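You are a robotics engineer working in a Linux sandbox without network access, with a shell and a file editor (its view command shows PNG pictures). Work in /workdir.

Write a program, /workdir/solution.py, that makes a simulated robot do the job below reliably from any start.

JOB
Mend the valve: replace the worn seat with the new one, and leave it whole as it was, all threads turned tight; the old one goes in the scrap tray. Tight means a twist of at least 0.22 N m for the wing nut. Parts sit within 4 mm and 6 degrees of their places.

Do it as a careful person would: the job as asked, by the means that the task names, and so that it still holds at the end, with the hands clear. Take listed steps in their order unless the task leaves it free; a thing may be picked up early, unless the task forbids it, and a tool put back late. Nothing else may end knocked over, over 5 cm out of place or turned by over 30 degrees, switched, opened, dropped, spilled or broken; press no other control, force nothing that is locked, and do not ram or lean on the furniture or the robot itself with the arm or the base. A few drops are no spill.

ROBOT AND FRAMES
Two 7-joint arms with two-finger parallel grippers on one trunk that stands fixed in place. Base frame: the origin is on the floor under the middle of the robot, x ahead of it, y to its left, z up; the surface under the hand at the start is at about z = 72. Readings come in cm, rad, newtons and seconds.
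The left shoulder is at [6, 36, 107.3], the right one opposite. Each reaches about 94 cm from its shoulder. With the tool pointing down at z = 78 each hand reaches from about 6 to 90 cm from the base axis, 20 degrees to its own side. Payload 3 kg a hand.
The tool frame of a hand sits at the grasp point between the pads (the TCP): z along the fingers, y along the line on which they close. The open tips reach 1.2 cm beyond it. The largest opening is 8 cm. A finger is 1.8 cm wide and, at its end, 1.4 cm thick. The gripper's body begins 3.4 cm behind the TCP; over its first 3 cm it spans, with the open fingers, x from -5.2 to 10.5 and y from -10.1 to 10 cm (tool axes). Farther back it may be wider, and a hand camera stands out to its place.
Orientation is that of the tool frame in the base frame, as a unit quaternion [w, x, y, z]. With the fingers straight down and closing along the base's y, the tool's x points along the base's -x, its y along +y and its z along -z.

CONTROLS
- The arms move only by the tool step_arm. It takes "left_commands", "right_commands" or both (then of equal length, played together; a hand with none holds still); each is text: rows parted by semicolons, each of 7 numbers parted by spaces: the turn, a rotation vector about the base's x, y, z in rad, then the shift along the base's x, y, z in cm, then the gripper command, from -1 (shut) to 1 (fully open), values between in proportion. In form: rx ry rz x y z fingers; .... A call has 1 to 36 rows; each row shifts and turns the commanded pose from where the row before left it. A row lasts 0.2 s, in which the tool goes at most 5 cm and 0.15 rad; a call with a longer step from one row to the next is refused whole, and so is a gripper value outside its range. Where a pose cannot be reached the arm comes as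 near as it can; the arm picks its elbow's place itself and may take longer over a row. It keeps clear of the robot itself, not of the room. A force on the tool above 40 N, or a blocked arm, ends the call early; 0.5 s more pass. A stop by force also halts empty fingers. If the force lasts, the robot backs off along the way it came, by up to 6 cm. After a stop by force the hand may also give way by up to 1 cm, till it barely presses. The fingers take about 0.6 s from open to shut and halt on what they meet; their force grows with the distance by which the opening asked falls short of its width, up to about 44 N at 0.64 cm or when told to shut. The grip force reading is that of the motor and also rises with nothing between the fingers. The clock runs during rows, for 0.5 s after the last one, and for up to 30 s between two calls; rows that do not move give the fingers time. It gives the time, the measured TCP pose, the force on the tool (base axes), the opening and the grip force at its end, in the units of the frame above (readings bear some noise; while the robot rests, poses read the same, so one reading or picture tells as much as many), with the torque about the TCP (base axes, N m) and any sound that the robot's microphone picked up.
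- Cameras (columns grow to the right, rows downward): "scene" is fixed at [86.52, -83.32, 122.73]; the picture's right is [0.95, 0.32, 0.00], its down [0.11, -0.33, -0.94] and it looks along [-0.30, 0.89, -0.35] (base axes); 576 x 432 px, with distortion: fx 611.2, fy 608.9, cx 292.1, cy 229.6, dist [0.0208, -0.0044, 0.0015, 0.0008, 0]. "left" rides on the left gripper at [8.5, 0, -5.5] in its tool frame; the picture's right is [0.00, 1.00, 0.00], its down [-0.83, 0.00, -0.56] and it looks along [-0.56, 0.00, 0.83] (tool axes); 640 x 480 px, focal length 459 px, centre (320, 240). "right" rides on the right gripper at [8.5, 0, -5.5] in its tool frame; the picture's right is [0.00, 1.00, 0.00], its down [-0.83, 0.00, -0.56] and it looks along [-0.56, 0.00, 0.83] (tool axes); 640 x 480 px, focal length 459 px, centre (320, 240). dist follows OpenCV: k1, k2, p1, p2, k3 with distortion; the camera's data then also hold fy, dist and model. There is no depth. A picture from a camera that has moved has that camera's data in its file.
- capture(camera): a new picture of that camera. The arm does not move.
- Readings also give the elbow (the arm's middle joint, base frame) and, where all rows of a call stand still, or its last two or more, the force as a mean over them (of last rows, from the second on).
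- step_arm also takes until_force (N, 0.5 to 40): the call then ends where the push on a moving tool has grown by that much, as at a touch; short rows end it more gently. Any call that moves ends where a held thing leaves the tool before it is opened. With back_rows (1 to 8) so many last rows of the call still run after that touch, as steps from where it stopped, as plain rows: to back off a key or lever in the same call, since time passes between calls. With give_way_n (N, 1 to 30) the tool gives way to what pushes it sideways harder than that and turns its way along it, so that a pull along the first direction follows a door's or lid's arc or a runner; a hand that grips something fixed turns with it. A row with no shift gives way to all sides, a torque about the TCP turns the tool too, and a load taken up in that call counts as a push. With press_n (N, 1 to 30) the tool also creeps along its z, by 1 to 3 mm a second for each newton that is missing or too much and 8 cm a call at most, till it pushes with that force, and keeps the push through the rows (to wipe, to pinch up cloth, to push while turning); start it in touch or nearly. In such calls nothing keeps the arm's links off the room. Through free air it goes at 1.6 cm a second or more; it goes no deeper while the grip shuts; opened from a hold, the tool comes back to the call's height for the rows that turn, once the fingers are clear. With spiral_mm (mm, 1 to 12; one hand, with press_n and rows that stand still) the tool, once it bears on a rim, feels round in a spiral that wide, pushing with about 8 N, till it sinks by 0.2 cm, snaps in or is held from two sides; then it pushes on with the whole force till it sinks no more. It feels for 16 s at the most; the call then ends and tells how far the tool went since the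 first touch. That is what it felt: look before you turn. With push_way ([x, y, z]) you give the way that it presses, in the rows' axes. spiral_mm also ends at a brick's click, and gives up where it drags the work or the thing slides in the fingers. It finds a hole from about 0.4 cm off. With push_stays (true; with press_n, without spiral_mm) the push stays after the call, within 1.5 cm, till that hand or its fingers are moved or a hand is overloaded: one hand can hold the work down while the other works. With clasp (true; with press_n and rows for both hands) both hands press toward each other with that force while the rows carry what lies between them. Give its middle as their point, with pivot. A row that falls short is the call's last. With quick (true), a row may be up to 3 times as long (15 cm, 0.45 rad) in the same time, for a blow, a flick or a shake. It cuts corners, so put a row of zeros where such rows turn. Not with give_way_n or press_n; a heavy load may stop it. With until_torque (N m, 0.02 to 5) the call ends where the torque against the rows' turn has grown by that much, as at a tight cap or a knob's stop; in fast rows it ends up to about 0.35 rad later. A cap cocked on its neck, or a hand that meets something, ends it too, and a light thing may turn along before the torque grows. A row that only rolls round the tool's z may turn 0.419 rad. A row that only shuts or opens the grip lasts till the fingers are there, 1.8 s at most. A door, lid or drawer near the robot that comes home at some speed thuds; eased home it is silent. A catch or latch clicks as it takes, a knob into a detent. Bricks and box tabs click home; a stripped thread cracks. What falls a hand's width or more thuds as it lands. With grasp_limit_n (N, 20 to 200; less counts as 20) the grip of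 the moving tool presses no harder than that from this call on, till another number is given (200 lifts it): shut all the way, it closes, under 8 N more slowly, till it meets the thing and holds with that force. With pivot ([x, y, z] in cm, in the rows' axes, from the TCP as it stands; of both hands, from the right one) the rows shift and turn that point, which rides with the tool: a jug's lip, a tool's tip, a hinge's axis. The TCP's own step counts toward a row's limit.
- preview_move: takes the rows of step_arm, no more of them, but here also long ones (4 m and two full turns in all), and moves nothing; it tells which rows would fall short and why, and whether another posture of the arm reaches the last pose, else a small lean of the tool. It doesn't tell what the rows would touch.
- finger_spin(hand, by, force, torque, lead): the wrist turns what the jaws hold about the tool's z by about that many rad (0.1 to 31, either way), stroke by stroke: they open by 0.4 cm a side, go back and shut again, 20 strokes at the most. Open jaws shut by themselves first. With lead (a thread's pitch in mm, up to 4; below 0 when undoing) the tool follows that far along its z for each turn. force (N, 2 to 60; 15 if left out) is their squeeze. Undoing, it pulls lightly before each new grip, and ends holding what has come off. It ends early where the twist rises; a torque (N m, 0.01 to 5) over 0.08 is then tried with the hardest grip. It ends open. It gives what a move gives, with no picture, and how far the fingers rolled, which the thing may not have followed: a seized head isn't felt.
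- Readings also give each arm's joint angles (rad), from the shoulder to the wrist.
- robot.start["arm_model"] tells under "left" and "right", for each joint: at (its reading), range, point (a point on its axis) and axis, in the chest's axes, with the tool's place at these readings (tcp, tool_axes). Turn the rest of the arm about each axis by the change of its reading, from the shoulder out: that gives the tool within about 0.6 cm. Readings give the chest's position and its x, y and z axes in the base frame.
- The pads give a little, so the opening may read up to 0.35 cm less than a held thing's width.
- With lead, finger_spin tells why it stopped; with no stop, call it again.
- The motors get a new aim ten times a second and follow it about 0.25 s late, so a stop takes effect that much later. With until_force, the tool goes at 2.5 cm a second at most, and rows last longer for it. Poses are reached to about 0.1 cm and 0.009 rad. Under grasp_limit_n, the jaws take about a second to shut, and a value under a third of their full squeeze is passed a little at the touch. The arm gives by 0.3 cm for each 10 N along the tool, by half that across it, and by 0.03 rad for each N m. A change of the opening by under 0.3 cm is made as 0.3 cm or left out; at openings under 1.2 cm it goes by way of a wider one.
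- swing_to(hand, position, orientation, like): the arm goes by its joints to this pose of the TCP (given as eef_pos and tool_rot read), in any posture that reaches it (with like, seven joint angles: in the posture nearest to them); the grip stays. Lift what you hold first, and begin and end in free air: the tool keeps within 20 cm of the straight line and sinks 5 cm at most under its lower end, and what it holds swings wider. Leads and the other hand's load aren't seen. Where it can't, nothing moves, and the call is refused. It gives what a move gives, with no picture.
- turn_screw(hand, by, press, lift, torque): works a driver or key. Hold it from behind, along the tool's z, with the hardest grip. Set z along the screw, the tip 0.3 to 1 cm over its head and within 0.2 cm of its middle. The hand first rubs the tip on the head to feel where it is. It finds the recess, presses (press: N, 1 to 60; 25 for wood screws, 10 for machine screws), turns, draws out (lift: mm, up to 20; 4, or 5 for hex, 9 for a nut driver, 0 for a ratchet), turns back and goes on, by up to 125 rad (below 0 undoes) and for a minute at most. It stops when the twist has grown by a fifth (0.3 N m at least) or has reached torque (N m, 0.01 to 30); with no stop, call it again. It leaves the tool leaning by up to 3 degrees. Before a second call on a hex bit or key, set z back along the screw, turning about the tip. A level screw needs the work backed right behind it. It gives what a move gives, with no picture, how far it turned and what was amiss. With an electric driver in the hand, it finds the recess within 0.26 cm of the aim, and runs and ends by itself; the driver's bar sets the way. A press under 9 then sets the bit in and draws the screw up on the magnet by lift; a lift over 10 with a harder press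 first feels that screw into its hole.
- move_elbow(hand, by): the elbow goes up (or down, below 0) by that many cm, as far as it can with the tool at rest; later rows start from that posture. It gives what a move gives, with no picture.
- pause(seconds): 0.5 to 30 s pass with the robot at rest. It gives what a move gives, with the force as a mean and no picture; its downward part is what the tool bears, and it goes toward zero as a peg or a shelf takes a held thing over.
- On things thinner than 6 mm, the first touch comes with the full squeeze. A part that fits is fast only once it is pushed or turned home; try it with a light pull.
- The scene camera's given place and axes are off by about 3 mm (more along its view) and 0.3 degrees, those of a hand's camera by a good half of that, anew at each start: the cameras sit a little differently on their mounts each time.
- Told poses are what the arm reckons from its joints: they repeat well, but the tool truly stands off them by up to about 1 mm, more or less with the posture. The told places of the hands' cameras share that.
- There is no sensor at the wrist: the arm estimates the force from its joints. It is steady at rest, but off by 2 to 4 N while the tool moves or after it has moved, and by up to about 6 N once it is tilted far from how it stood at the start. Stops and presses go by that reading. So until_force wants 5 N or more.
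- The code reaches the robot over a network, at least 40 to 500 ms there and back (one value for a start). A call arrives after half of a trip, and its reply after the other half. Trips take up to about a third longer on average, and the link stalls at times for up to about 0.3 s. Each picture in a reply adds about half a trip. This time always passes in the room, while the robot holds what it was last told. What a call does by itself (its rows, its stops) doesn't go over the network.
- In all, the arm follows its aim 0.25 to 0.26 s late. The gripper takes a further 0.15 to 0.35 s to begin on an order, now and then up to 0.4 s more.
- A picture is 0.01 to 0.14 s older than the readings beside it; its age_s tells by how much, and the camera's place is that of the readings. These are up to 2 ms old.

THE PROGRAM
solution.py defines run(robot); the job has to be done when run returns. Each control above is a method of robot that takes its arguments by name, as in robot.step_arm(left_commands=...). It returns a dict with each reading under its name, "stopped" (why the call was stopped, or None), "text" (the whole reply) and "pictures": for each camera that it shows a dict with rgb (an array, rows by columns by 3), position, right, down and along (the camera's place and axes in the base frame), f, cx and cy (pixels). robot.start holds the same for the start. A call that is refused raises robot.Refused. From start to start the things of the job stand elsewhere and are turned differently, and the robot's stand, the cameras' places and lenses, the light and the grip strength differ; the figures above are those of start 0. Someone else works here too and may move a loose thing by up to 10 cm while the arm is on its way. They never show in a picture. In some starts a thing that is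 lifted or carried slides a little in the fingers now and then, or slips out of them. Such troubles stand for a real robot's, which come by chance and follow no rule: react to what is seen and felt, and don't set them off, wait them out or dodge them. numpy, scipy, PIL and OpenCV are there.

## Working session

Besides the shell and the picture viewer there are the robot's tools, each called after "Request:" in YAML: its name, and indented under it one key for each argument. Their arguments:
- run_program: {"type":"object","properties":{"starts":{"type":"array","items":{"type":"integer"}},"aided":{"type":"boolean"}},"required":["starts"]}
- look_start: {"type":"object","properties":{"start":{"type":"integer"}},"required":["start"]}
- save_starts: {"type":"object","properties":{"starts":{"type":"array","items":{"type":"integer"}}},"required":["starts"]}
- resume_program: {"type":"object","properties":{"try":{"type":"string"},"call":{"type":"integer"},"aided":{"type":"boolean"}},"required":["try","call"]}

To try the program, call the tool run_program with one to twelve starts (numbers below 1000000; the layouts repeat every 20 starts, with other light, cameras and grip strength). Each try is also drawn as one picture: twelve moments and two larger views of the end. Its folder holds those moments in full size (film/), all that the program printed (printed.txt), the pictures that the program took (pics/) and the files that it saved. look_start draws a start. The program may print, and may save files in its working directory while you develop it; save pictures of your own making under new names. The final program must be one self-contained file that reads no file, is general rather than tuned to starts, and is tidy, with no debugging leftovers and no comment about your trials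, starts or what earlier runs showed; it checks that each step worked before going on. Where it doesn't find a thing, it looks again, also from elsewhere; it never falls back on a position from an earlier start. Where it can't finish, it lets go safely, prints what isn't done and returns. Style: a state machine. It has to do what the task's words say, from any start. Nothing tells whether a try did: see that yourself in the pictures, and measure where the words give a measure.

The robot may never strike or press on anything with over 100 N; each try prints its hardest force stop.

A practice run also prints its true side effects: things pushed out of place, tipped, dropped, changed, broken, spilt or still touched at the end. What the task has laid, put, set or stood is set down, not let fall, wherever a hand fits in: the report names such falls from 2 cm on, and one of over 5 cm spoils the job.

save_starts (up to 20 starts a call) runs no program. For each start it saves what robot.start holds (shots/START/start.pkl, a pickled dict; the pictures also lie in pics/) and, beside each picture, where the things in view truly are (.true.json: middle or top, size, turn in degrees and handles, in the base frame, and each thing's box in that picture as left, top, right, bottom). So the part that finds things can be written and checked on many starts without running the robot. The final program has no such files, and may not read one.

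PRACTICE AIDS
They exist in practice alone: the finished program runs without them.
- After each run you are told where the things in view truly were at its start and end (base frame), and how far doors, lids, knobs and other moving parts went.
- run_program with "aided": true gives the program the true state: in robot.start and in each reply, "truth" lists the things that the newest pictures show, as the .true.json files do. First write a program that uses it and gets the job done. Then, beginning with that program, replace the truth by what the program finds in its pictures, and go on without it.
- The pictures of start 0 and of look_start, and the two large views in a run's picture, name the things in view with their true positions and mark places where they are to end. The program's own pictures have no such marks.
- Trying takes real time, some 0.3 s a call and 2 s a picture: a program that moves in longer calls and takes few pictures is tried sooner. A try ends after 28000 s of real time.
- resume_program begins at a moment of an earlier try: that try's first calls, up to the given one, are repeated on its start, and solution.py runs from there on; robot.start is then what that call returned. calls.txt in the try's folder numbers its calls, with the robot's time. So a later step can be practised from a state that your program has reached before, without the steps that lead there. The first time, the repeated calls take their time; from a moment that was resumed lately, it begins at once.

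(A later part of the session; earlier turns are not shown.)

```bash
cd /workdir && grep -n "" runs/015_start2/trace.txt | sed -n 1,55p | cut -c1-200; grep -h "calibrate" runs/015_start*/trace.txt | cut -c1-160
```

```text
1:== c0 t0 find_valve  
2:    search c0 1 shots 0.68 [70.8,-12.64,71.99] yaw135 tilt0.0
3:      c1 t2 l n2  p[52.84,12.09,110.03] err[0.0,0.01,0.03] roll1.26 w8.00 F[0,2,0] M-0.02
4:      c2 t4 l n7  p[39.93,36.05,109.98] err[-0.07,0.05,-0.02] roll0.78 w8.00 F[-1,-1,1] M0.00
5:== c2 t4 survey  
6:      c3 t6 r n8  p[65.46,-33.42,103.55] err[-0.02,0.03,-0.0] roll-0.04 w8.00 F[-2,2,-1] M0.15
7:      c5 t8 r n7  p[81.07,-21.09,103.6] err[-0.01,-0.04,0.05] roll0.50 w8.00 F[-4,2,0] M0.02
8:      c7 t11 r n10  p[60.57,-1.55,103.5] err[-0.04,0.07,-0.05] roll-0.57 w8.00 F[-1,2,0] M-0.17
9:      c9 t13 r n7  p[47.17,-14.98,103.46] err[0.03,0.04,-0.09] roll-0.47 w8.00 F[-2,2,1] M0.03
10:    search c10 1 shots 0.61 [70.53,-11.21,71.97] yaw135 tilt0.0
11:    search c10 3 shots 0.95 [49.83,4.39,71.51] yaw124 tilt0.0
12:    search c10 1 shots 0.91 [55.73,-15.83,71.51] yaw0 tilt0.0
13:    leaflet [84.54,-3.88,71.52] yaw-58 tilt0.0
14:== c10 t13 measure  
15:      c11 t21 r n20  p[72.32,-10.86,92.57] err[-0.12,-0.08,0.05] roll2.06 w8.00 F[-2,1,0] M-0.12
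16:      c13 t25 r n15  p[69.75,-12.61,92.5] err[-0.14,-0.05,-0.02] roll0.01 w8.00 F[0,4,1] M-0.01
17:      c15 t29 r n15  p[69.52,-9.48,92.51] err[0.04,-0.0,-0.01] roll-2.08 w8.00 F[-2,0,0] M-0.09
18:    calibrate 0.52 [70.67,-11.0,71.49] yaw-45 tilt0.0 cal [-0.07,-0.11,-0.2] [0.0014,-0.0007,-0.0001]
19:== c16 t29 choose  
20:== c16 t29 locate second wing nut bench
21:      c17 t31 r n3  p[75.34,-15.68,91.05] err[0.0,-0.02,0.01] roll-1.86 w3.13 F[-2,2,1] M-0.01
22:    sight c18 second wing nut 0.64 [75.55,-15.83,82.54] yaw-43 tilt0.0 d[0.22,-0.16,-0.05] [([66.0,-6.6,84.3],-45.0,0),([75.3,-15.9,84.3],-45.0,0)]
23:== c18 t31 grasp second wing nut bench
24:      c19 t32 r n1  p[75.33,-15.65,91.04] err[-0.01,0.01,0.0] roll-1.83 w3.13 F[-1,1,-1] M-0.05
25:      c20 t37 r n28 f6 p[75.37,-15.62,84.31] err[0.03,0.04,-0.0] roll-1.83 w3.13 F[-2,2,3] M0.11 STOP
26:    calibrate 0.82 [70.7,-11.17,72.02] yaw-45 tilt0.0 cal [-0.18,0.1,-0.68] [0.0029,-0.001,0.0001]
27:      c21 t38 r n1  p[75.38,-15.75,84.59] err[0.01,0.08,0.02] roll-1.83 w3.13 F[-2,1,0] M-0.05
28:      c22 t39 r n2  p[75.31,-15.86,84.55] err[-0.07,-0.07,-0.03] roll-1.83 w1.71 F[-7,0,2] M0.02
29:== c22 t39 unscrew second wing nut bench
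30:      c23 t42 r n10  p[75.34,-15.86,84.64] err[-0.05,0.01,-0.01] roll1.98 w1.71 F[-6,-2,2] M-0.01
31:      c24 t47 r n15  p[75.38,-15.85,84.62] err[0.01,-0.02,-0.02] roll-1.17 w1.71 F[-2,3,1] M-0.14
32:      c25 t49 r n9  p[75.27,-15.89,84.7] err[-0.1,-0.07,0.01] roll1.97 w1.71 F[-5,0,1] M0.01
33:      c26 t54 r n15  p[75.4,-15.89,84.78] err[0.03,-0.06,0.08] roll-1.17 w1.71 F[-2,2,0] M0.00
34:      c27 t56 r n9  p[75.24,-15.87,84.85] err[-0.12,-0.07,0.05] roll1.97 w1.71 F[-7,-2,1] M0.03
35:      c28 t61 r n15  p[75.37,-15.87,84.84] err[-0.0,-0.04,0.07] roll-1.17 w1.71 F[0,0,1] M0.02
36:      c29 t64 r n9  p[75.27,-15.89,84.91] err[-0.1,-0.08,0.04] roll1.98 w1.71 F[-4,-1,0] M-0.11
37:      c30 t69 r n15  p[75.31,-15.87,84.86] err[-0.06,-0.04,0.03] roll-1.17 w1.71 F[-2,-2,2] M0.04
38:      c31 t71 r n9  p[75.31,-15.89,84.94] err[-0.09,-0.08,0.03] roll1.97 w1.71 F[-3,-1,2] M-0.08
39:      c32 t76 r n15  p[75.33,-15.88,84.91] err[-0.04,-0.05,0.02] roll-1.17 w1.71 F[-5,1,1] M0.00
40:      c33 t79 r n9  p[75.3,-15.9,84.99] err[-0.09,-0.09,0.03] roll1.97 w1.71 F[-5,-1,2] M-0.04
41:      c34 t84 r n15  p[75.45,-15.87,85.04] err[0.08,-0.04,0.09] roll-1.17 w1.71 F[-4,-2,1] M0.02
42:      c35 t86 r n9  p[75.18,-15.88,85.12] err[-0.15,-0.07,0.06] roll1.97 w1.71 F[-5,-2,0] M-0.06
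43:      c36 t91 r n15  p[75.37,-15.87,85.03] err[-0.0,-0.04,0.01] roll-1.17 w1.71 F[-2,-1,2] M0.05
44:      c37 t93 r n9  p[75.3,-15.89,85.11] err[-0.07,-0.08,0.02] roll1.97 w1.71 F[-6,-2,0] M-0.02
45:      c38 t94 r n2  p[75.3,-15.9,85.12] err[-0.07,-0.09,-0.42] roll1.97 w1.71 F[-2,-1,-9] M-0.02
46:      c39 t95 r n1  p[75.3,-15.89,85.11] err[-0.07,-0.08,0.02] roll1.97 w1.71 F[-6,-2,0] M-0.02
47:      c40 t100 r n15  p[75.38,-15.89,85.12] err[0.01,-0.06,0.04] roll-1.17 w1.71 F[-4,-1,0] M-0.03
48:      c41 t102 r n9  p[75.27,-15.88,85.2] err[-0.1,-0.08,0.04] roll1.97 w1.71 F[-5,-4,1] M0.00
49:      c42 t103 r n2  p[75.27,-15.88,85.2] err[-0.1,-0.08,-0.41] roll1.97 w1.71 F[-1,-2,-8] M-0.04
50:      c43 t104 r n1  p[75.27,-15.88,85.2] err[-0.1,-0.08,0.04] roll1.97 w1.71 F[-5,-3,2] M-0.03
51:      c44 t109 r n15  p[75.35,-15.88,85.23] err[-0.02,-0.05,0.09] roll-1.18 w1.71 F[-4,-2,4] M0.07
52:      c45 t112 r n9  p[75.29,-15.89,85.29] err[-0.09,-0.08,0.04] roll1.97 w1.71 F[-7,-5,0] M-0.04
53:      c46 t112 r n2  p[75.3,-15.89,85.29] err[-0.08,-0.08,-0.41] roll1.97 w1.71 F[-2,-4,-9] M-0.03
54:      c47 t113 r n1  p[75.3,-15.89,85.29] err[-0.08,-0.08,0.04] roll1.97 w1.71 F[-6,-5,0] M-0.04
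55:      c48 t118 r n15  p[75.32,-15.87,85.24] err[-0.05,-0.04,0.03] roll-1.17 w1.71 F[-4,-2,1] M0.07
    calibrate 0.83 [70.75,-4.2,72.02] yaw-45 tilt0.0 cal [-0.05,-0.06,-0.02] [-0.0003,-0.0027,-0.0015]
    calibrate 0.82 [70.75,-4.2,72.04] yaw-45 tilt0.0 cal [-0.05,-0.05,-0.04] [-0.0003,-0.0027,-0.0016]
    calibrate 0.85 [70.55,-4.12,71.93] yaw-45 tilt0.0 cal [-0.1,0.14,0.26] [0.0004,-0.0025,-0.0015]
    calibrate 0.85 [70.55,-4.12,72.07] yaw-45 tilt0.0 cal [-0.1,0.22,0.14] [0.0004,-0.0026,-0.0013]
    calibrate 0.78 [70.64,-11.29,71.88] yaw-45 tilt0.0 cal [-0.07,0.05,0.0] [0.0027,0.0,0.0003]
    calibrate 0.77 [70.64,-11.29,72.06] yaw-45 tilt0.0 cal [-0.07,0.14,-0.14] [0.0027,0.0001,0.0003]
    calibrate 0.72 [70.68,-4.18,71.8] yaw-45 tilt0.0 cal [-0.17,-0.08,-0.17] [-0.0021,-0.0021,-0.0004]
    calibrate 0.71 [70.68,-4.18,72.05] yaw-45 tilt0.0 cal [-0.17,0.06,-0.38] [-0.0023,-0.0021,-0.0006]
    calibrate 0.82 [70.7,-4.17,71.66] yaw-45 tilt0.0 cal [-0.03,0.1,0.13] [0.0024,-0.0012,-0.0008]
    calibrate 0.81 [70.7,-4.17,72.04] yaw-45 tilt0.0 cal [-0.03,0.3,-0.17] [0.0021,-0.0012,-0.0007]
    calibrate 0.52 [70.67,-11.0,71.49] yaw-45 tilt0.0 cal [-0.07,-0.11,-0.2] [0.0014,-0.0007,-0.0001]
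    calibrate 0.82 [70.7,-11.17,72.02] yaw-45 tilt0.0 cal [-0.18,0.1,-0.68] [0.0029,-0.001,0.0001]
    calibrate 0.79 [70.58,-4.13,71.82] yaw-45 tilt0.0 cal [-0.01,-0.03,-0.14] [0.0021,-0.0011,-0.0006]
    calibrate 0.77 [70.58,-4.13,72.07] yaw-45 tilt0.0 cal [-0.01,0.1,-0.34] [0.002,-0.0011,-0.0007]
    calibrate 0.72 [70.7,-18.24,72.08] yaw-45 tilt0.0 cal [-0.1,0.08,0.07] [-0.0005,0.002,0.0016]
    calibrate 0.72 [70.7,-18.24,72.04] yaw-45 tilt0.0 cal [-0.1,0.06,0.11] [-0.0004,0.002,0.0016]
    calibrate 0.82 [66.99,-7.58,71.71] yaw-45 tilt0.0 cal [0.14,-0.05,-0.07] [0.0008,-0.0024,-0.0023]
    calibrate 0.81 [66.99,-7.58,71.96] yaw-45 tilt0.0 cal [0.14,0.08,-0.27] [0.0004,-0.0024,-0.0022]
    calibrate 0.80 [70.61,-4.28,72.03] yaw-45 tilt0.0 cal [0.02,0.2,0.21] [0.0028,-0.0006,-0.0007]
    calibrate 0.80 [70.61,-4.28,72.05] yaw-45 tilt0.0 cal [0.02,0.21,0.19] [0.0028,-0.0006,-0.0006]
    calibrate 0.83 [63.54,-11.32,72.07] yaw-45 tilt0.0 cal [-0.03,-0.06,-0.1] [0.0015,0.0009,0.0008]
    calibrate 0.83 [63.54,-11.32,72.01] yaw-45 tilt0.0 cal [-0.03,-0.1,-0.06] [0.0015,0.0009,0.0008]
    calibrate 0.85 [62.92,41.94,71.95] yaw0 tilt0.0 cal [0.04,-0.01,-0.04] [0.0019,-0.0008,-0.0007]
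    calibrate 0.85 [62.92,41.94,72.03] yaw0 tilt0.0 cal [0.04,0.04,-0.1] [0.0019,-0.0008,-0.0007]
```

```bash
cd /workdir && cat dev/tools.py; grep -n -B14 -A14 "^Trouble" runs/015_start10/trace.txt | cut -c1-190 | sed -n 1,75p
```

```text
import json, pickle, glob, math, numpy as np, cv2
def load_pic(f):
    d = json.load(open(f[:-4] + '.json'))
    for k in ('position', 'right', 'down', 'along', 'dist'):
        if k in d: d[k] = np.array(d[k], float)
    d['rgb'] = cv2.imread(f)[:, :, ::-1].copy()
    return d
def proj(c, P):
    d = np.asarray(P, float) - c['position']
    z = d @ c['along']; x = d @ c['right'] / z; y = d @ c['down'] / z
    if 'dist' in c:
        k1, k2, p1, p2, k3 = c['dist']; r2 = x * x + y * y; k = 1 + k1 * r2 + k2 * r2 * r2
        x, y = x * k + 2 * p1 * x * y + p2 * (r2 + 2 * x * x), y * k + p1 * (r2 + 2 * y * y) + 2 * p2 * x * y
    u = np.stack([c['cx'] + c['f'] * x, c['cy'] + c.get('fy', c['f']) * y], -1)
    u[z < 1] = -1e4
    return u
def things(s):
    T = {}
    for c in ['scene', 'left', 'right']:
        for t in json.load(open(f'shots/{s}/pics/000_{c}.true.json'))['things']:
            T[(t['name'], tuple(t.get('centre', t.get('top'))))] = t
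    return list(T.values())
def start(s): return pickle.load(open(f'shots/{s}/start.pkl', 'rb'))
134-    sight c111 cover 0.86 [70.56,-4.12,82.37] yaw-45 tilt0.1 d[0.01,0.0,0.0] [([70.6,-4.2,84.9],-45.0,0)]
135-== c111 t300 grasp cover bench
136-      c112 t301 r n1  p[70.6,-4.19,92.83] err[0.04,-0.07,-0.04] roll-0.46 w4.90 F[0,-1,1] M-0.07
137-      c113 t305 r n15 f8 p[70.61,-4.18,85.83] err[0.05,-0.06,-0.04] roll-0.45 w4.90 F[1,0,1] M0.08
138-      c114 t307 r n2  p[70.61,-4.18,85.85] err[0.05,-0.06,-0.02] roll-0.46 w3.49 F[2,0,1] M0.08
139-== c114 t307 lift cover bench
140-      c115 t309 r n6 f30 p[70.61,-4.2,88.37] err[0.05,-0.08,0.0] roll-0.46 w3.49 F[0,1,-2] M-0.02
141-== c115 t309 carry cover bench
142-      c116 t313 r n18  p[80.94,-30.67,82.37] err[0.03,-0.06,-0.02] roll1.49 w3.49 F[0,0,-4] M-0.04
143-    hold c117 cover 0.84 [-0.18,0.09,3.5] d[-0.18,0.09,0.02] rot[-0.2,-0.7,-0.0] [([80.8,-30.6,81.4],45.0,0)]
144-    clutter 0
145-      c118 t315 r n1  p[81.09,-30.7,82.4] err[0.03,-0.05,-0.01] roll1.49 w3.49 F[1,0,-4] M0.02
146-== c118 t315 set_down cover bench
147-      c119 t318 r n26 f6 p[81.09,-30.7,77.73] err[0.02,-0.04,-0.0] roll1.49 w3.46 F[2,1,-2] M0.06 STOP
148:Trouble: the cover met something on its way down.
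149-== c119 t318 back_off cover bench
150-      ! 120 ['stopped in row 6 (right hand): the held thing left the tool; the commanded pose is now the measured one']
151-      c121 t322 r n7 f20 p[81.04,-30.64,80.01] err[-0.03,0.02,-0.01] roll1.49 w0.00 F[2,-1,1] M-0.07
152:Trouble: the cover slipped out of the fingers.
153-== c121 t322 draw_back cover bench
154-      c122 t324 r n9 f15 p[81.03,-30.64,83.98] err[-0.04,0.02,-0.04] roll1.49 w0.00 F[0,0,1] M-0.17
155-      c123 t326 r n2  p[81.03,-30.64,83.96] err[-0.04,0.02,-0.06] roll1.49 w8.00 F[0,0,1] M-0.16
156-== c123 t326 choose cover bench
157-== c123 t326 seek cover bench
158-      c124 t328 r n3  p[81.53,-31.34,90.89] err[-0.09,-0.0,-0.1] roll1.46 w8.00 F[2,1,-2] M-0.03
159-    search c125 1 shots 0.93 [80.87,-30.6,72.06] yaw45 tilt0.0
160-== c125 t328 choose cover bench
161-== c125 t328 locate stem guide bench
162-      c126 t331 r n10  p[70.61,-4.16,89.95] err[0.06,-0.04,0.01] roll1.37 w6.91 F[2,0,0] M-0.05
163-    sight c127 stem guide 0.81 [70.55,-4.11,81.06] yaw-44 tilt0.1 d[0.0,0.01,-0.0] [([70.6,-4.2,82.0],-45.0,0)]
164-== c127 t331 grasp stem guide bench
165-      c128 t333 r n1  p[70.6,-4.13,89.96] err[0.05,-0.02,0.03] roll1.38 w6.91 F[1,0,-1] M-0.09
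166-      c129 t337 r n15 f8 p[70.56,-4.05,82.9] err[0.01,0.06,-0.03] roll1.37 w6.91 F[0,1,0] M-0.16
--
319-    sight c232 barrel 0.85 [70.56,-4.11,76.56] yaw-45 tilt0.3 d[-0.03,0.05,-0.01] [([70.6,-4.2,79.0],-42.0,0)]
320-== c232 t538 choose barrel valve
321-== c232 t538 locate stem guide valve
322-      c233 t542 r n12  p[79.8,-18.9,80.72] err[0.02,0.02,-0.1] roll-1.54 w6.91 F[0,-1,1] M0.00
323-    sight c234 stem guide 0.86 [79.87,-19.01,71.97] yaw-54 tilt0.0 d[0.09,-0.09,0.02] [([79.9,-19.0,73.0],-55.0,0)]
324-== c234 t542 grasp stem guide valve
325-      c235 t544 r n1  p[79.88,-19.08,80.85] err[0.01,-0.07,0.01] roll-1.54 w6.91 F[0,-1,1] M-0.02
326-      c236 t548 r n15 f8 p[79.93,-19.05,73.82] err[0.06,-0.04,-0.02] roll-1.53 w6.91 F[2,0,2] M0.17
327-      c237 t550 r n2  p[79.93,-19.05,73.83] err[0.06,-0.04,-0.01] roll-1.53 w5.54 F[2,0,2] M0.17
328-== c237 t550 lift stem guide valve
329-      c238 t552 r n6 f30 p[79.85,-19.07,76.25] err[-0.02,-0.06,-0.09] roll-1.53 w5.54 F[0,0,0] M0.01
330-== c238 t552 carry stem guide valve
331-      ! 239 ['heard: thud','stopped in row 9 (right hand): the held thing left the tool; the commanded pose is now the measured one']
332-      c240 t556 r n14  p[75.91,-12.56,89.94] err[0.05,0.01,0.02] roll-1.57 w0.00 F[1,-1,0] M-0.09
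333:Trouble: the stem guide slipped out of the fingers.
334-== c240 t556 draw_back stem guide valve
335-      c241 t559 r n9 f15 p[75.88,-12.57,93.87] err[0.02,0.0,-0.05] roll-1.57 w0.00 F[0,-2,0] M-0.11
336-      c242 t561 r n2  p[75.88,-12.58,93.88] err[0.02,-0.01,-0.04] roll-1.57 w7.97 F[0,-2,0] M-0.10
337-== c242 t561 choose stem guide valve
338-== c242 t561 seek stem guide valve
339-      c243 t562 r n2  p[74.9,-11.98,91.03] err[0.0,0.08,0.04] roll-1.55 w7.97 F[-1,0,0] M0.09
340-    search c244 1 shots 0.88 [77.97,-15.42,72.06] yaw41 tilt0.0
341-== c244 t562 choose stem guide valve
342-== c244 t562 locate stem guide valve
343-      c245 t569 r n26  p[78.06,-15.42,80.87] err[0.09,-0.0,-0.06] roll0.85 w6.88 F[1,0,-1] M-0.03
344-    sight c246 stem guide 0.86 [77.98,-15.38,72.03] yaw40 tilt0.0 d[0.01,0.04,-0.02] [([78.1,-15.4,73.0],-48.0,0)]
345-== c246 t569 grasp stem guide valve
346-      c247 t570 r n1  p[77.9,-15.43,80.89] err[-0.08,-0.05,-0.01] roll0.85 w6.88 F[1,0,-1] M0.03
347-      c248 t574 r n15 f8 p[77.95,-15.43,73.81] err[-0.03,-0.05,-0.09] roll0.86 w6.88 F[2,0,1] M-0.12
348-      c249 t576 r n2  p[77.93,-15.45,73.8] err[-0.05,-0.07,-0.1] roll0.86 w5.50 F[2,1,2] M-0.14
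349-== c249 t576 lift stem guide valve
350-      c250 t578 r n6 f30 p[77.9,-15.4,76.31] err[-0.08,-0.02,-0.09] roll0.86 w5.50 F[1,0,-2] M-0.20
351-== c250 t578 carry stem guide valve
352-      ! 251 ['stopped in row 5 (right hand): the held thing left the tool; the commanded pose is now the measured one']
353-      c252 t582 r n19  p[77.91,-15.4,87.96] err[-0.07,-0.02,-0.02] roll0.86 w0.00 F[0,0,1] M0.09
354:Trouble: the stem guide slipped out of the fingers.
355-== c252 t582 draw_back stem guide valve
356-      c253 t585 r n9 f15 p[77.9,-15.41,91.97] err[-0.08,-0.03,-0.01] roll0.86 w0.00 F[-1,0,0] M0.01
357-      c254 t586 r n2  p[77.9,-15.4,91.95] err[-0.08,-0.02,-0.03] roll0.86 w7.97 F[-1,0,0] M0.03
358-== c254 t586 choose stem guide valve
359-== c254 t586 seek stem guide valve
```

```bash
cd /workdir && grep -n -B24 -A30 "did not get the first wing nut again" runs/015_start11/trace.txt | cut -c1-200
```

```text
381-      c278 t597 r n2  p[65.93,-6.46,85.19] err[-0.03,0.18,-0.28] roll1.11 w1.71 F[2,9,-5] M0.01
382-      c279 t598 r n1  p[65.93,-6.46,85.19] err[-0.03,0.18,0.17] roll1.11 w1.71 F[-2,7,2] M0.02
383-== c279 t598 run_down first wing nut valve
384-      c280 t601 r n8 t0.45 p[66.07,-6.6,85.12] err[0.1,0.0,0.16] roll-1.95 w1.71 F[0,2,2] M0.00
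385-      c281 t605 r n15  p[66.03,-6.55,85.37] err[0.06,0.07,0.04] roll1.17 w1.71 F[0,3,1] M0.05
386-      c282 t608 r n9 t0.45 p[65.94,-6.48,85.28] err[0.0,0.18,-0.01] roll-1.98 w1.71 F[3,8,2] M0.04
387-      c283 t612 r n15  p[66.01,-6.54,85.25] err[0.04,0.08,-0.01] roll1.18 w1.71 F[0,4,1] M-0.04
388-      c284 t615 r n9 t0.45 p[65.94,-6.51,85.17] err[-0.01,0.15,-0.02] roll-1.98 w1.71 F[3,9,1] M-0.06
389-      c285 t620 r n15  p[66.05,-6.58,85.15] err[0.08,0.04,-0.05] roll1.17 w1.71 F[4,4,1] M0.09
390-      c286 t623 r n9 t0.45 p[65.91,-6.47,85.09] err[-0.02,0.17,-0.02] roll-1.97 w1.71 F[2,6,1] M-0.03
391-      c287 t628 r n15  p[66.04,-6.58,85.13] err[0.07,0.04,-0.01] roll1.17 w1.71 F[4,5,1] M-0.03
392-      c288 t630 r n9 t0.45 p[65.91,-6.46,85.07] err[-0.02,0.18,-0.0] roll-1.97 w1.71 F[4,7,2] M0.00
393-      c289 t636 r n15  p[65.99,-6.53,85.03] err[0.02,0.09,-0.05] roll1.17 w1.71 F[4,7,1] M-0.12
394-      c290 t640 r n9 t0.45 p[65.95,-6.51,84.97] err[-0.01,0.16,-0.02] roll-1.97 w1.71 F[4,7,0] M0.02
395-      c291 t645 r n15  p[66.01,-6.55,84.99] err[0.04,0.07,-0.02] roll1.17 w1.71 F[4,5,2] M0.03
396-      c292 t647 r n9 t0.45 p[65.91,-6.47,84.91] err[-0.04,0.19,-0.03] roll-1.97 w1.71 F[2,9,1] M0.14
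397-      c293 t652 r n15  p[65.98,-6.55,84.96] err[0.01,0.07,0.01] roll1.17 w1.71 F[4,6,0] M-0.03
398-      c294 t655 r n9 t0.45 p[65.95,-6.51,84.91] err[-0.01,0.15,0.02] roll-1.97 w1.71 F[5,8,1] M-0.01
399-      c295 t660 r n15  p[66.02,-6.58,84.81] err[0.05,0.04,-0.08] roll1.17 w1.71 F[5,6,1] M0.05
400-      c296 t662 r n9 t0.45 p[65.92,-6.45,84.74] err[-0.02,0.19,-0.05] roll-1.97 w1.71 F[3,8,1] M-0.04
401-      c297 t667 r n15  p[65.98,-6.51,84.79] err[0.01,0.11,-0.04] roll1.17 w1.71 F[6,8,1] M-0.01
402-      c298 t670 r n9 t0.45 p[65.81,-6.35,84.72] err[-0.15,0.33,-0.03] roll-1.97 w1.62 F[2,11,1] M0.04
403-      ! 299 ['stops so far: 1,the hardest at 40 N','stopped in row 15 (right hand): the force on the tool passed its limit at 40 N (the readings are from after the stop); the commanded pose is now
404-      c299 t675 r n15  p[66.07,-6.61,84.71] err[0.1,0.01,-0.05] roll1.17 w1.59 F[-3,0,0] M0.12 STOP
405:Trouble: the fingers did not get the first wing nut again.
406-== c299 t675 back_off first wing nut valve
407-      ! 300 ['stops so far: 1,the hardest at 40 N']
408-      c300 t676 r n2  p[66.07,-6.6,84.71] err[0.1,0.02,-0.05] roll1.17 w3.07 F[-3,0,1] M0.11
409-      ! 301 ['stops so far: 1,the hardest at 40 N']
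410-      c301 t678 r n5 f15 p[66.04,-6.66,86.82] err[0.07,-0.04,0.06] roll1.17 w3.07 F[-2,1,-1] M-0.07
411-      ! 302 ['stops so far: 1,the hardest at 40 N']
412-      c302 t679 r n2  p[65.97,-6.62,91.74] err[0.0,0.0,-0.02] roll1.17 w3.07 F[-1,1,0] M-0.02
413-== c302 t679 choose first wing nut valve
414-== c302 t679 locate second wing nut valve
415-      ! 303 ['stops so far: 1,the hardest at 40 N']
416-      c303 t683 r n16  p[80.75,-27.19,80.45] err[0.1,0.01,0.07] roll1.85 w3.07 F[-2,0,0] M0.12
417-    sight c304 second wing nut 0.61 [80.67,-27.25,71.93] yaw-21 tilt0.0 d[0.02,-0.05,-0.0] [([66.0,-6.6,84.5],160.0,0),([80.7,-27.2,73.2],-21.0,0)]
418-== c304 t683 grasp second wing nut valve
419-      ! 305 ['stops so far: 1,the hardest at 40 N']
420-      c305 t685 r n1  p[80.71,-27.21,80.31] err[0.04,0.04,-0.07] roll1.86 w3.07 F[-1,1,1] M0.05
421-      ! 306 ['stops so far: 1,the hardest at 40 N']
422-      c306 t688 r n15 f8 p[80.68,-27.25,73.49] err[0.01,0.0,0.11] roll1.87 w3.07 F[-2,1,2] M0.05
423-      ! 307 ['stops so far: 1,the hardest at 40 N']
424-      c307 t690 r n2  p[80.66,-27.28,73.42] err[-0.01,-0.03,0.04] roll1.88 w1.71 F[-2,1,2] M0.04
425-== c307 t690 lift second wing nut valve
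426-      ! 308 ['stops so far: 1,the hardest at 40 N']
427-      c308 t692 r n6 f30 p[80.7,-27.34,75.98] err[0.03,-0.09,0.1] roll1.88 w1.71 F[-2,0,-1] M-0.07
428-== c308 t692 carry second wing nut valve
429-      ! 309 ['stops so far: 1,the hardest at 40 N']
430-      c309 t695 r n14  p[75.32,-15.95,92.57] err[0.02,0.0,0.12] roll2.17 w1.71 F[-2,0,-1] M0.06
431-    hold c310 second wing nut 0.63 [0.02,0.04,1.33] d[0.03,0.04,-0.17] rot[0.6,1.1,-1.1] [([66.0,-6.6,84.5],160.0,0),([75.4,-16.0,92.4],5.0,0)]
432-      ! 311 ['stops so far: 1,the hardest at 40 N']
433-      c311 t697 r n1  p[75.28,-15.97,92.25] err[-0.02,-0.07,-0.03] roll2.15 w1.71 F[-2,2,0] M0.03
434-== c311 t697 fit second wing nut valve
435-      ! 312 ['stops so far: 1,the hardest at 40 N']
```

```bash
cd /workdir && ls runs/015_start11 | grep -v "^ov"; grep -v "stops so far" runs/015_start11/trace.txt | sed -n '/c262/,/c281/p' | cut -c1-200; echo ......; grep -v "stops so far" runs/015_start11/trace.txt | sed -n '/c311 t697 fit/,$p' | cut -c1-200
```

```text
bare.jpg
calls.txt
film
film.png
log.pkl
pics
printed.txt
solution.py
trace.txt
      c262 t566 r n5 f15 p[70.53,-11.45,87.73] err[0.0,-0.06,-0.05] roll-0.36 w4.90 F[-3,1,-1] M-0.09
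      c263 t567 r n2  p[70.49,-11.45,92.78] err[-0.04,-0.06,0.0] roll-0.36 w4.90 F[-2,1,0] M-0.02
    sight c264 cover 0.88 [70.7,-11.36,82.38] yaw-45 tilt0.1 d[0.04,0.02,0.02] [([70.7,-11.3,84.9],-45.0,0)]
== c264 t567 choose cover valve
== c264 t567 locate first wing nut valve
      c265 t570 r n9  p[49.03,-12.42,80.33] err[0.06,-0.09,-0.04] roll-1.24 w3.10 F[-2,0,1] M0.13
    sight c266 first wing nut 0.62 [49.12,-12.3,71.93] yaw2 tilt0.0 d[0.16,0.03,0.0] [([49.0,-12.3,73.2],3.0,0),([80.7,-27.2,73.2],-21.0,0)]
== c266 t570 grasp first wing nut valve
      c267 t572 r n1  p[49.2,-12.25,80.36] err[0.08,0.05,-0.02] roll-1.26 w3.10 F[-2,1,0] M0.05
      c268 t575 r n15 f8 p[49.17,-12.24,73.38] err[0.05,0.06,0.0] roll-1.26 w3.10 F[-3,1,2] M-0.06
      c269 t577 r n2  p[49.16,-12.25,73.36] err[0.04,0.05,-0.02] roll-1.27 w1.71 F[-3,1,2] M-0.04
== c269 t577 lift first wing nut valve
      c270 t579 r n6 f30 p[49.13,-12.29,75.8] err[0.01,0.01,-0.08] roll-1.27 w1.71 F[-3,2,-1] M-0.02
== c270 t579 carry first wing nut valve
      c271 t586 r n34  p[65.91,-6.5,92.38] err[-0.02,0.13,-0.01] roll2.16 w1.71 F[-3,1,-1] M-0.10
    hold c272 first wing nut 0.64 [-0.04,0.04,1.26] d[-0.07,0.03,-0.17] rot[0.4,-1.5,-2.0] [([66.0,-6.5,92.3],-163.0,0),([80.7,-27.2,73.2],-21.0,0)]
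      c273 t588 r n1  p[65.97,-6.47,92.24] err[0.0,0.11,0.02] roll2.12 w1.71 F[-3,1,0] M0.10
== c273 t588 fit first wing nut valve
      c274 t590 r n8 f8 p[65.98,-6.54,88.35] err[0.01,0.04,-0.07] roll2.12 w1.71 F[-2,1,2] M0.16
      c275 t593 r n17 f6 p[65.9,-6.56,85.19] err[-0.07,0.02,0.0] roll2.12 w1.71 F[-2,2,2] M0.01 STOP
== c275 t593 start_thread first wing nut valve
      c276 t594 r n1  p[65.9,-6.56,85.19] err[-0.07,0.02,0.15] roll2.12 w1.71 F[-3,3,3] M0.00
      c277 t596 r n8 t0.45 p[65.93,-6.46,85.19] err[-0.03,0.18,0.17] roll1.11 w1.71 F[-2,6,3] M0.03
      c278 t597 r n2  p[65.93,-6.46,85.19] err[-0.03,0.18,-0.28] roll1.11 w1.71 F[2,9,-5] M0.01
      c279 t598 r n1  p[65.93,-6.46,85.19] err[-0.03,0.18,0.17] roll1.11 w1.71 F[-2,7,2] M0.02
== c279 t598 run_down first wing nut valve
      c280 t601 r n8 t0.45 p[66.07,-6.6,85.12] err[0.1,0.0,0.16] roll-1.95 w1.71 F[0,2,2] M0.00
      c281 t605 r n15  p[66.03,-6.55,85.37] err[0.06,0.07,0.04] roll1.17 w1.71 F[0,3,1] M0.05
......
== c311 t697 fit second wing nut valve
      c312 t699 r n8 f8 p[75.31,-15.88,88.49] err[0.01,0.02,0.01] roll2.15 w1.71 F[-2,0,2] M-0.01
      c313 t703 r n18 f6 p[75.32,-15.84,85.28] err[0.02,0.06,-0.0] roll2.15 w1.71 F[-3,1,1] M0.14 STOP
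== c313 t703 start_thread second wing nut valve
      c314 t704 r n1  p[75.32,-15.84,85.28] err[0.02,0.06,0.15] roll2.15 w1.71 F[-2,4,2] M0.13
      c315 t706 r n8 t0.45 p[75.32,-15.85,85.26] err[0.02,0.03,0.15] roll1.15 w1.71 F[0,5,1] M0.05
      c316 t707 r n2  p[75.32,-15.85,85.26] err[0.02,0.03,-0.3] roll1.15 w1.71 F[2,6,-5] M0.04
      c317 t708 r n1  p[75.32,-15.85,85.26] err[0.02,0.03,0.15] roll1.15 w1.71 F[-1,4,2] M0.05
== c317 t708 run_down second wing nut valve
      c318 t711 r n9 t0.45 p[75.31,-15.83,85.2] err[-0.0,0.2,0.15] roll-1.98 w1.71 F[-4,5,4] M-0.01
      c319 t716 r n15  p[75.37,-15.9,85.32] err[0.06,0.05,-0.01] roll1.17 w1.71 F[0,2,1] M0.00
      c320 t718 r n9 t0.45 p[75.27,-15.78,85.27] err[-0.0,0.2,0.01] roll-1.97 w1.71 F[-2,6,1] M0.05
      c321 t723 r n15  p[75.38,-15.93,85.22] err[0.07,0.02,-0.04] roll1.17 w1.71 F[0,2,1] M0.02
      c322 t726 r n9 t0.45 p[75.25,-15.76,85.19] err[-0.02,0.2,0.01] roll-1.98 w1.71 F[2,7,0] M0.13
      c323 t731 r n15  p[75.36,-15.93,85.17] err[0.05,0.02,-0.03] roll1.17 w1.71 F[0,2,0] M0.10
      c324 t733 r n9 t0.45 p[75.28,-15.77,85.11] err[0.0,0.19,-0.01] roll-1.98 w1.71 F[3,6,1] M0.02
      c325 t738 r n15  p[75.37,-15.93,85.12] err[0.06,0.02,-0.02] roll1.17 w1.71 F[2,3,0] M-0.07
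      c326 t741 r n9 t0.45 p[75.26,-15.75,85.08] err[-0.01,0.21,0.01] roll-1.97 w1.71 F[1,7,0] M-0.02
      c327 t746 r n15  p[75.37,-15.91,84.99] err[0.06,0.04,-0.09] roll1.17 w1.68 F[3,4,1] M0.20
      c328 t748 r n9 t0.45 p[75.26,-15.78,84.94] err[-0.01,0.19,-0.03] roll-1.97 w1.68 F[2,5,1] M0.05
      c329 t753 r n15  p[75.33,-15.87,84.97] err[0.02,0.08,-0.04] roll1.18 w1.68 F[3,3,1] M0.08
      c330 t756 r n9 t0.45 p[75.3,-15.82,84.9] err[0.01,0.17,-0.03] roll-1.97 w1.68 F[0,5,2] M0.04
      c331 t760 r n15  p[75.37,-15.91,84.88] err[0.06,0.04,-0.07] roll1.17 w1.68 F[4,4,1] M0.04
      c332 t763 r n9 t0.45 p[75.26,-15.77,84.82] err[-0.01,0.2,-0.03] roll-1.97 w1.68 F[5,7,1] M0.05
      c333 t768 r n15  p[75.36,-15.91,84.88] err[0.05,0.04,-0.01] roll1.18 w1.68 F[5,3,0] M0.06
      c334 t770 r n9 t0.45 p[75.25,-15.78,84.83] err[-0.03,0.19,0.01] roll-1.97 w1.68 F[5,6,1] M-0.08
      c335 t775 r n15  p[75.33,-15.85,84.8] err[0.02,0.1,-0.03] roll1.17 w1.68 F[6,5,2] M0.12
      c336 t778 r n9 t0.45 p[75.29,-15.81,84.73] err[-0.0,0.19,-0.02] roll-1.97 w1.68 F[2,7,1] M0.18
      c337 t783 r n15  p[75.39,-15.93,84.7] err[0.08,0.02,-0.06] roll1.17 w1.68 F[6,4,1] M0.10
      c338 t786 r n9 t0.45 p[75.24,-15.75,84.65] err[-0.02,0.21,-0.02] roll-1.97 w1.68 F[6,8,1] M0.07
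      c339 t790 r n15  p[75.36,-15.92,84.64] err[0.05,0.03,-0.06] roll1.18 w1.65 F[8,7,0] M0.04
      c340 t793 r n7 t0.45 p[75.16,-15.77,84.58] err[-0.13,0.21,-0.04] roll-1.49 w1.62 F[4,7,0] M0.15
== c340 t793 tighten second wing nut valve
      c341 t794 r n5 t0.35 p[75.21,-15.72,84.56] err[-0.07,0.25,-0.05] roll-1.97 w1.62 F[5,10,0] M0.02
      c342 t799 r n15  p[75.4,-15.96,84.66] err[0.09,-0.01,0.02] roll1.17 w1.59 F[9,5,2] M0.04
      c343 t803 r n27 t0.35 p[75.16,-15.98,84.63] err[-0.15,0.02,0.01] roll-0.28 w1.62 F[0,2,0] M0.21 STOP
      c344 t812 r n35 t0.65 p[75.26,-15.83,84.65] err[0.0,0.13,0.06] roll-1.66 w1.74 F[1,4,1] M0.67
      c345 t814 r n2  p[75.27,-15.83,84.64] err[0.01,0.13,0.05] roll-1.66 w3.13 F[-2,1,1] M-0.04
      c346 t815 r n5 f15 p[75.2,-16.0,86.6] err[-0.06,-0.04,0.01] roll-1.68 w3.13 F[-2,1,0] M0.12
      c347 t816 r n2  p[75.16,-15.93,91.71] err[-0.1,0.03,0.12] roll-1.68 w3.13 F[-2,1,-1] M-0.17
== c347 t816 choose second wing nut valve
== c347 t816 locate first wing nut tight
      c348 t822 r n22  p[65.95,-6.71,91.87] err[-0.02,-0.09,0.11] roll1.21 w3.13 F[-1,0,1] M0.04
    sight c349 first wing nut 0.61 [65.96,-6.63,83.29] yaw161 tilt0.0 d[-0.01,-0.01,-0.03] [([66.0,-6.6,84.5],161.0,0),([75.3,-15.9,84.3],-178.0,0)]
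== c349 t822 choose first wing nut tight
== c349 t822 locate first wing nut tight
      c350 t823 r n3  p[65.94,-6.7,91.87] err[-0.03,-0.08,0.11] roll1.56 w3.13 F[-2,0,0] M0.04
    sight c351 first wing nut 0.72 [65.98,-6.6,83.29] yaw161 tilt0.0 d[0.01,0.02,-0.03] [([66.0,-6.6,84.5],161.0,0),([75.3,-15.9,84.3],-178.0,0)]
== c351 t823 grasp first wing nut tight
      c352 t825 r n1  p[65.94,-6.69,91.73] err[-0.03,-0.07,-0.03] roll1.56 w3.13 F[-2,1,0] M0.02
      c353 t828 r n15 f8 p[65.96,-6.65,84.75] err[-0.01,-0.03,-0.01] roll1.57 w3.13 F[-2,0,1] M0.15
      c354 t830 r n2  p[65.98,-6.53,84.72] err[0.01,0.09,-0.04] roll1.57 w1.71 F[-1,2,1] M0.07
== c354 t830 run_down first wing nut tight
      c355 t834 r n10 t0.45 p[65.94,-6.5,84.69] err[-0.03,0.12,-0.01] roll-1.90 w1.68 F[-1,1,0] M0.04 STOP
== c355 t834 tighten first wing nut tight
      c356 t838 r n15  p[65.89,-6.46,84.69] err[-0.08,0.16,-0.01] roll1.25 w1.68 F[-4,2,2] M0.21
      c357 t839 r n27 t0.35 p[65.92,-6.46,84.69] err[-0.01,0.08,-0.0] roll1.20 w1.65 F[-3,2,0] M0.20 STOP
      c358 t843 r n35 t0.65 p[65.97,-6.5,84.69] err[0.01,0.03,0.0] roll0.89 w1.71 F[-3,0,1] M0.10 STOP
      c359 t844 r n1  p[65.97,-6.5,84.69] err[0.01,0.03,0.01] roll0.87 w1.71 F[-4,-1,1] M0.60
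      c360 t845 r n1  p[65.97,-6.51,84.69] err[0.0,0.02,0.01] roll0.83 w1.71 F[-3,1,1] M0.65
      c361 t846 r n1  p[65.97,-6.51,84.69] err[-0.0,0.02,0.01] roll0.79 w1.71 F[-1,0,1] M0.61
      c362 t847 r n1  p[65.97,-6.51,84.69] err[-0.01,0.02,0.01] roll0.75 w1.71 F[-2,0,2] M0.72
      c363 t848 r n2  p[65.97,-6.5,84.69] err[-0.01,0.03,0.01] roll0.73 w3.10 F[-2,1,0] M0.05
      c364 t850 r n5 f15 p[65.95,-6.48,86.7] err[-0.03,0.05,0.02] roll0.73 w3.10 F[-2,0,-1] M0.05
      c365 t851 r n2  p[65.96,-6.49,91.65] err[-0.02,0.04,-0.03] roll0.73 w3.10 F[-2,1,0] M0.05
== c365 t851 choose first wing nut tight
== c365 t851 inspect first wing nut tight
      c366 t854 r n14  p[68.79,-11.38,94.07] err[-0.03,0.06,0.01] roll-1.08 w7.97 F[-2,1,0] M-0.03
      c368 t858 r n11  p[70.38,-13.03,94.07] err[-0.1,0.07,0.01] roll0.36 w7.97 F[-2,2,0] M0.12
      c370 t862 r n16  p[63.87,16.37,86.9] err[0.01,0.01,-0.04] roll-1.95 w7.97 F[-2,0,1] M0.07
    sight c371 worn seat 0.72 [62.91,16.77,72.39] yaw-46 tilt0.0 d[-0.02,-0.07,0.01] [([63.0,16.8,73.2],-45.0,0)]
== c371 t862 finish first wing nut tight
The valve has its new seat,both nuts are tight,and the worn seat is in the scrap tray.
      c372 t864 r n8  p[63.75,16.28,97.39] err[-0.11,-0.08,-12.61] roll-1.98 w7.97 F[-1,1,0] M0.06
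cpu 17 s,clock 864,calls 372,troubles 1
```

```bash
cd /workdir && grep -h "^Trouble" runs/015_start*/trace.txt | grep -v "met something" | sort | uniq -c; grep -n -B12 -A14 "has shifted" runs/015_start3/trace.txt | cut -c1-200;  grep -n -B12 -A26 "did not get the new" runs/015_start5/trace.txt | cut -c1-200
```

```text
      1 Trouble: the cover slipped out of the fingers.
      1 Trouble: the fingers did not get the first wing nut again.
      1 Trouble: the fingers did not get the new seat.
      1 Trouble: the first wing nut has shifted in the fingers.
      1 Trouble: the poppet slipped out of the fingers.
      2 Trouble: the second wing nut slipped out of the fingers.
      4 Trouble: the stem guide slipped out of the fingers.
111-      c95 t236 r n9  p[66.05,0.52,85.4] err[0.14,-0.01,0.04] roll1.97 w1.61 F[6,0,-2] M0.03
112-      c96 t237 r n2  p[66.05,0.52,85.4] err[0.14,-0.01,-0.41] roll1.97 w1.61 F[8,1,-10] M0.01
113-      c97 t238 r n1  p[66.05,0.52,85.4] err[0.14,-0.01,0.04] roll1.98 w1.61 F[5,0,-2] M0.01
114-      c98 t243 r n15  p[65.88,0.5,85.32] err[-0.02,-0.02,-0.0] roll-1.17 w1.61 F[1,-3,-1] M0.03
115-      c99 t245 r n9  p[66.04,0.53,85.44] err[0.12,0.0,0.06] roll1.97 w1.61 F[1,-4,-1] M-0.19
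116-      c100 t246 r n2  p[65.93,0.6,85.88] err[0.01,0.07,0.05] roll1.97 w1.61 F[1,-2,-3] M-0.13
117-== c100 t246 lift first wing nut bench
118-      c101 t248 r n6 f30 p[65.89,0.61,88.37] err[-0.03,0.08,0.04] roll1.97 w1.61 F[1,-1,-3] M-0.05
119-== c101 t248 carry first wing nut bench
120-      c102 t252 r n18  p[69.14,-21.07,80.46] err[0.05,0.02,0.06] roll0.89 w1.61 F[1,0,-3] M0.02
121-    hold c103 first wing nut 0.58 [-0.3,0.05,1.5] d[-0.26,0.04,-0.01] rot[-0.4,-2.1,22.8] [([69.1,-21.0,80.2],-93.0,0),([60.5,-14.6,73.2],-100.0,0)]
122-    clutter 2
123:Trouble: the first wing nut has shifted in the fingers.
124-== c103 t252 back_off first wing nut bench
125-      c104 t255 r n7 f20 p[69.11,-21.03,83.56] err[-0.0,0.05,0.13] roll0.89 w1.61 F[0,0,-2] M-0.04
126-== c104 t255 carry first wing nut bench
127-      c105 t258 r n7  p[54.45,-10.57,80.57] err[-0.0,-0.01,0.16] roll0.96 w1.61 F[1,0,-3] M-0.15
128-    hold c106 first wing nut 0.54 [-0.21,0.03,1.45] d[0.1,-0.02,-0.05] rot[-0.3,0.8,-0.4] [([54.4,-10.5,80.2],-73.0,2),([60.5,-14.6,73.2],-100.0,0)]
129-    clutter 0
130-      c107 t259 r n1  p[54.48,-10.49,80.37] err[0.09,0.03,0.01] roll0.97 w1.61 F[2,-1,-1] M-0.18
131-== c107 t259 set_down first wing nut bench
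132-      c108 t264 r n26 f6 p[54.39,-10.53,73.56] err[-0.0,-0.01,0.0] roll0.97 w1.61 F[-1,0,-1] M-0.06 STOP
133-== c108 t264 release first wing nut bench
134-      c109 t265 r n2  p[54.39,-10.53,73.56] err[-0.0,-0.01,0.0] roll0.97 w3.12 F[-1,0,-1] M-0.05
135-      c110 t267 r n5 f15 p[54.39,-10.52,75.57] err[-0.0,-0.0,0.01] roll0.97 w3.12 F[3,1,0] M-0.06
136-      c111 t268 r n2  p[54.37,-10.56,80.54] err[-0.02,-0.04,-0.02] roll0.97 w3.12 F[3,0,-2] M-0.09
137-    sight c112 first wing nut 0.63 [54.26,-10.36,71.91] yaw-73 tilt0.0 d[-0.01,0.05,0.0] [([54.4,-10.5,73.2],-73.0,0),([60.5,-14.6,73.2],-100.0,0)]
237-      c177 t381 r n2  p[52.63,4.56,73.77] err[0.01,-0.06,-0.01] roll-0.33 w5.51 F[-1,2,1] M0.22
238-      c178 t382 r n5 f15 p[52.62,4.59,75.75] err[-0.0,-0.03,-0.03] roll-0.32 w5.51 F[0,2,-1] M0.19
239-      c179 t383 r n2  p[52.59,4.55,80.76] err[-0.03,-0.07,-0.02] roll-0.32 w5.51 F[0,2,2] M0.09
240-    sight c180 worn seat 0.71 [52.74,4.77,72.12] yaw22 tilt0.0 d[0.03,0.14,0.04] [([52.7,4.6,73.2],22.0,0)]
241-== c180 t383 choose worn seat tray
242-== c180 t383 locate new seat valve
243-      c181 t388 r n21  p[78.26,-13.59,80.13] err[0.06,-0.0,0.04] roll-1.79 w5.51 F[-1,-1,0] M0.05
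244-    sight c182 new seat 0.87 [78.31,-13.59,71.72] yaw0 tilt0.0 d[0.11,-0.0,0.05] [([78.3,-13.6,72.8],-173.0,0)]
245-== c182 t388 grasp new seat valve
246-      c183 t389 r n1  p[78.34,-13.62,80.08] err[0.03,-0.03,-0.06] roll-1.78 w5.51 F[0,0,0] M0.15
247-      c184 t393 r n15 f8 p[78.3,-13.63,73.17] err[-0.01,-0.04,0.03] roll-1.78 w5.51 F[0,1,1] M0.16
248-      c185 t394 r n2  p[78.29,-13.64,73.17] err[-0.02,-0.05,0.03] roll-1.78 w0.00 F[1,0,3] M0.12
249:Trouble: the fingers did not get the new seat.
250-== c185 t394 back_off new seat valve
251-      c186 t396 r n2  p[78.29,-13.66,73.17] err[-0.02,-0.07,0.03] roll-1.78 w5.47 F[-1,0,1] M0.13
252-      c187 t398 r n5 f15 p[78.33,-13.66,75.25] err[0.02,-0.07,0.11] roll-1.78 w5.47 F[0,0,-1] M0.30
253-      c188 t399 r n2  p[78.32,-13.65,80.13] err[0.01,-0.06,-0.01] roll-1.78 w5.47 F[1,0,-2] M0.21
254-== c188 t399 choose new seat valve
255-== c188 t399 locate new seat valve
256-      c189 t400 r n1  p[78.34,-13.57,80.25] err[0.03,0.02,0.11] roll-1.79 w5.47 F[1,0,0] M0.25
257-    sight c190 new seat 0.01 [76.68,-14.99,71.72] yaw0 tilt0.0 d[-1.62,-1.4,-0.0] [([74.2,-19.7,72.8],-171.0,0)]
258-== c190 t400 seek new seat valve
259-      c191 t401 r n4  p[77.42,-12.83,90.89] err[-0.07,0.08,0.01] roll-1.76 w7.96 F[-1,1,-1] M0.04
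260-    search c192 1 shots 0.89 [74.01,-19.64,71.96] yaw-0 tilt0.0
261-== c192 t401 choose new seat valve
262-== c192 t401 locate new seat valve
263-      c193 t403 r n5  p[74.02,-19.71,80.37] err[0.01,-0.07,-0.01] roll-1.72 w5.47 F[1,0,1] M0.13
264-    sight c194 new seat 0.91 [74.07,-19.57,71.97] yaw-0 tilt0.0 d[0.06,0.07,0.0] [([74.2,-19.7,72.8],-171.0,0)]
265-== c194 t403 grasp new seat valve
266-      c195 t404 r n1  p[74.09,-19.56,80.41] err[0.02,0.01,0.02] roll-1.72 w5.47 F[1,-1,1] M0.12
267-      c196 t408 r n15 f8 p[74.06,-19.55,73.38] err[-0.01,0.02,-0.01] roll-1.72 w5.47 F[-1,1,-1] M0.05
268-      c197 t410 r n2  p[74.06,-19.56,73.38] err[-0.01,0.01,-0.01] roll-1.72 w4.05 F[0,0,-1] M0.03
269-== c197 t410 lift new seat valve
270-      c198 t412 r n6 f30 p[74.09,-19.59,75.87] err[0.02,-0.02,-0.02] roll-1.72 w4.05 F[2,-1,-2] M0.02
271-== c198 t412 carry new seat valve
272-      c199 t415 r n12  p[66.95,-7.54,84.91] err[-0.03,0.04,0.04] roll-1.30 w4.05 F[0,-2,-1] M0.33
273-    hold c200 new seat 0.80 [-0.07,0.08,1.39] d[-0.06,0.08,-0.02] rot[0.1,0.3,-0.3] [([67.1,-7.6,84.3],-136.0,0)]
274-      c201 t416 r n1  p[66.91,-7.71,84.86] err[0.0,-0.05,0.01] roll-1.30 w4.05 F[1,2,0] M0.26
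275-== c201 t416 fit new seat valve
```

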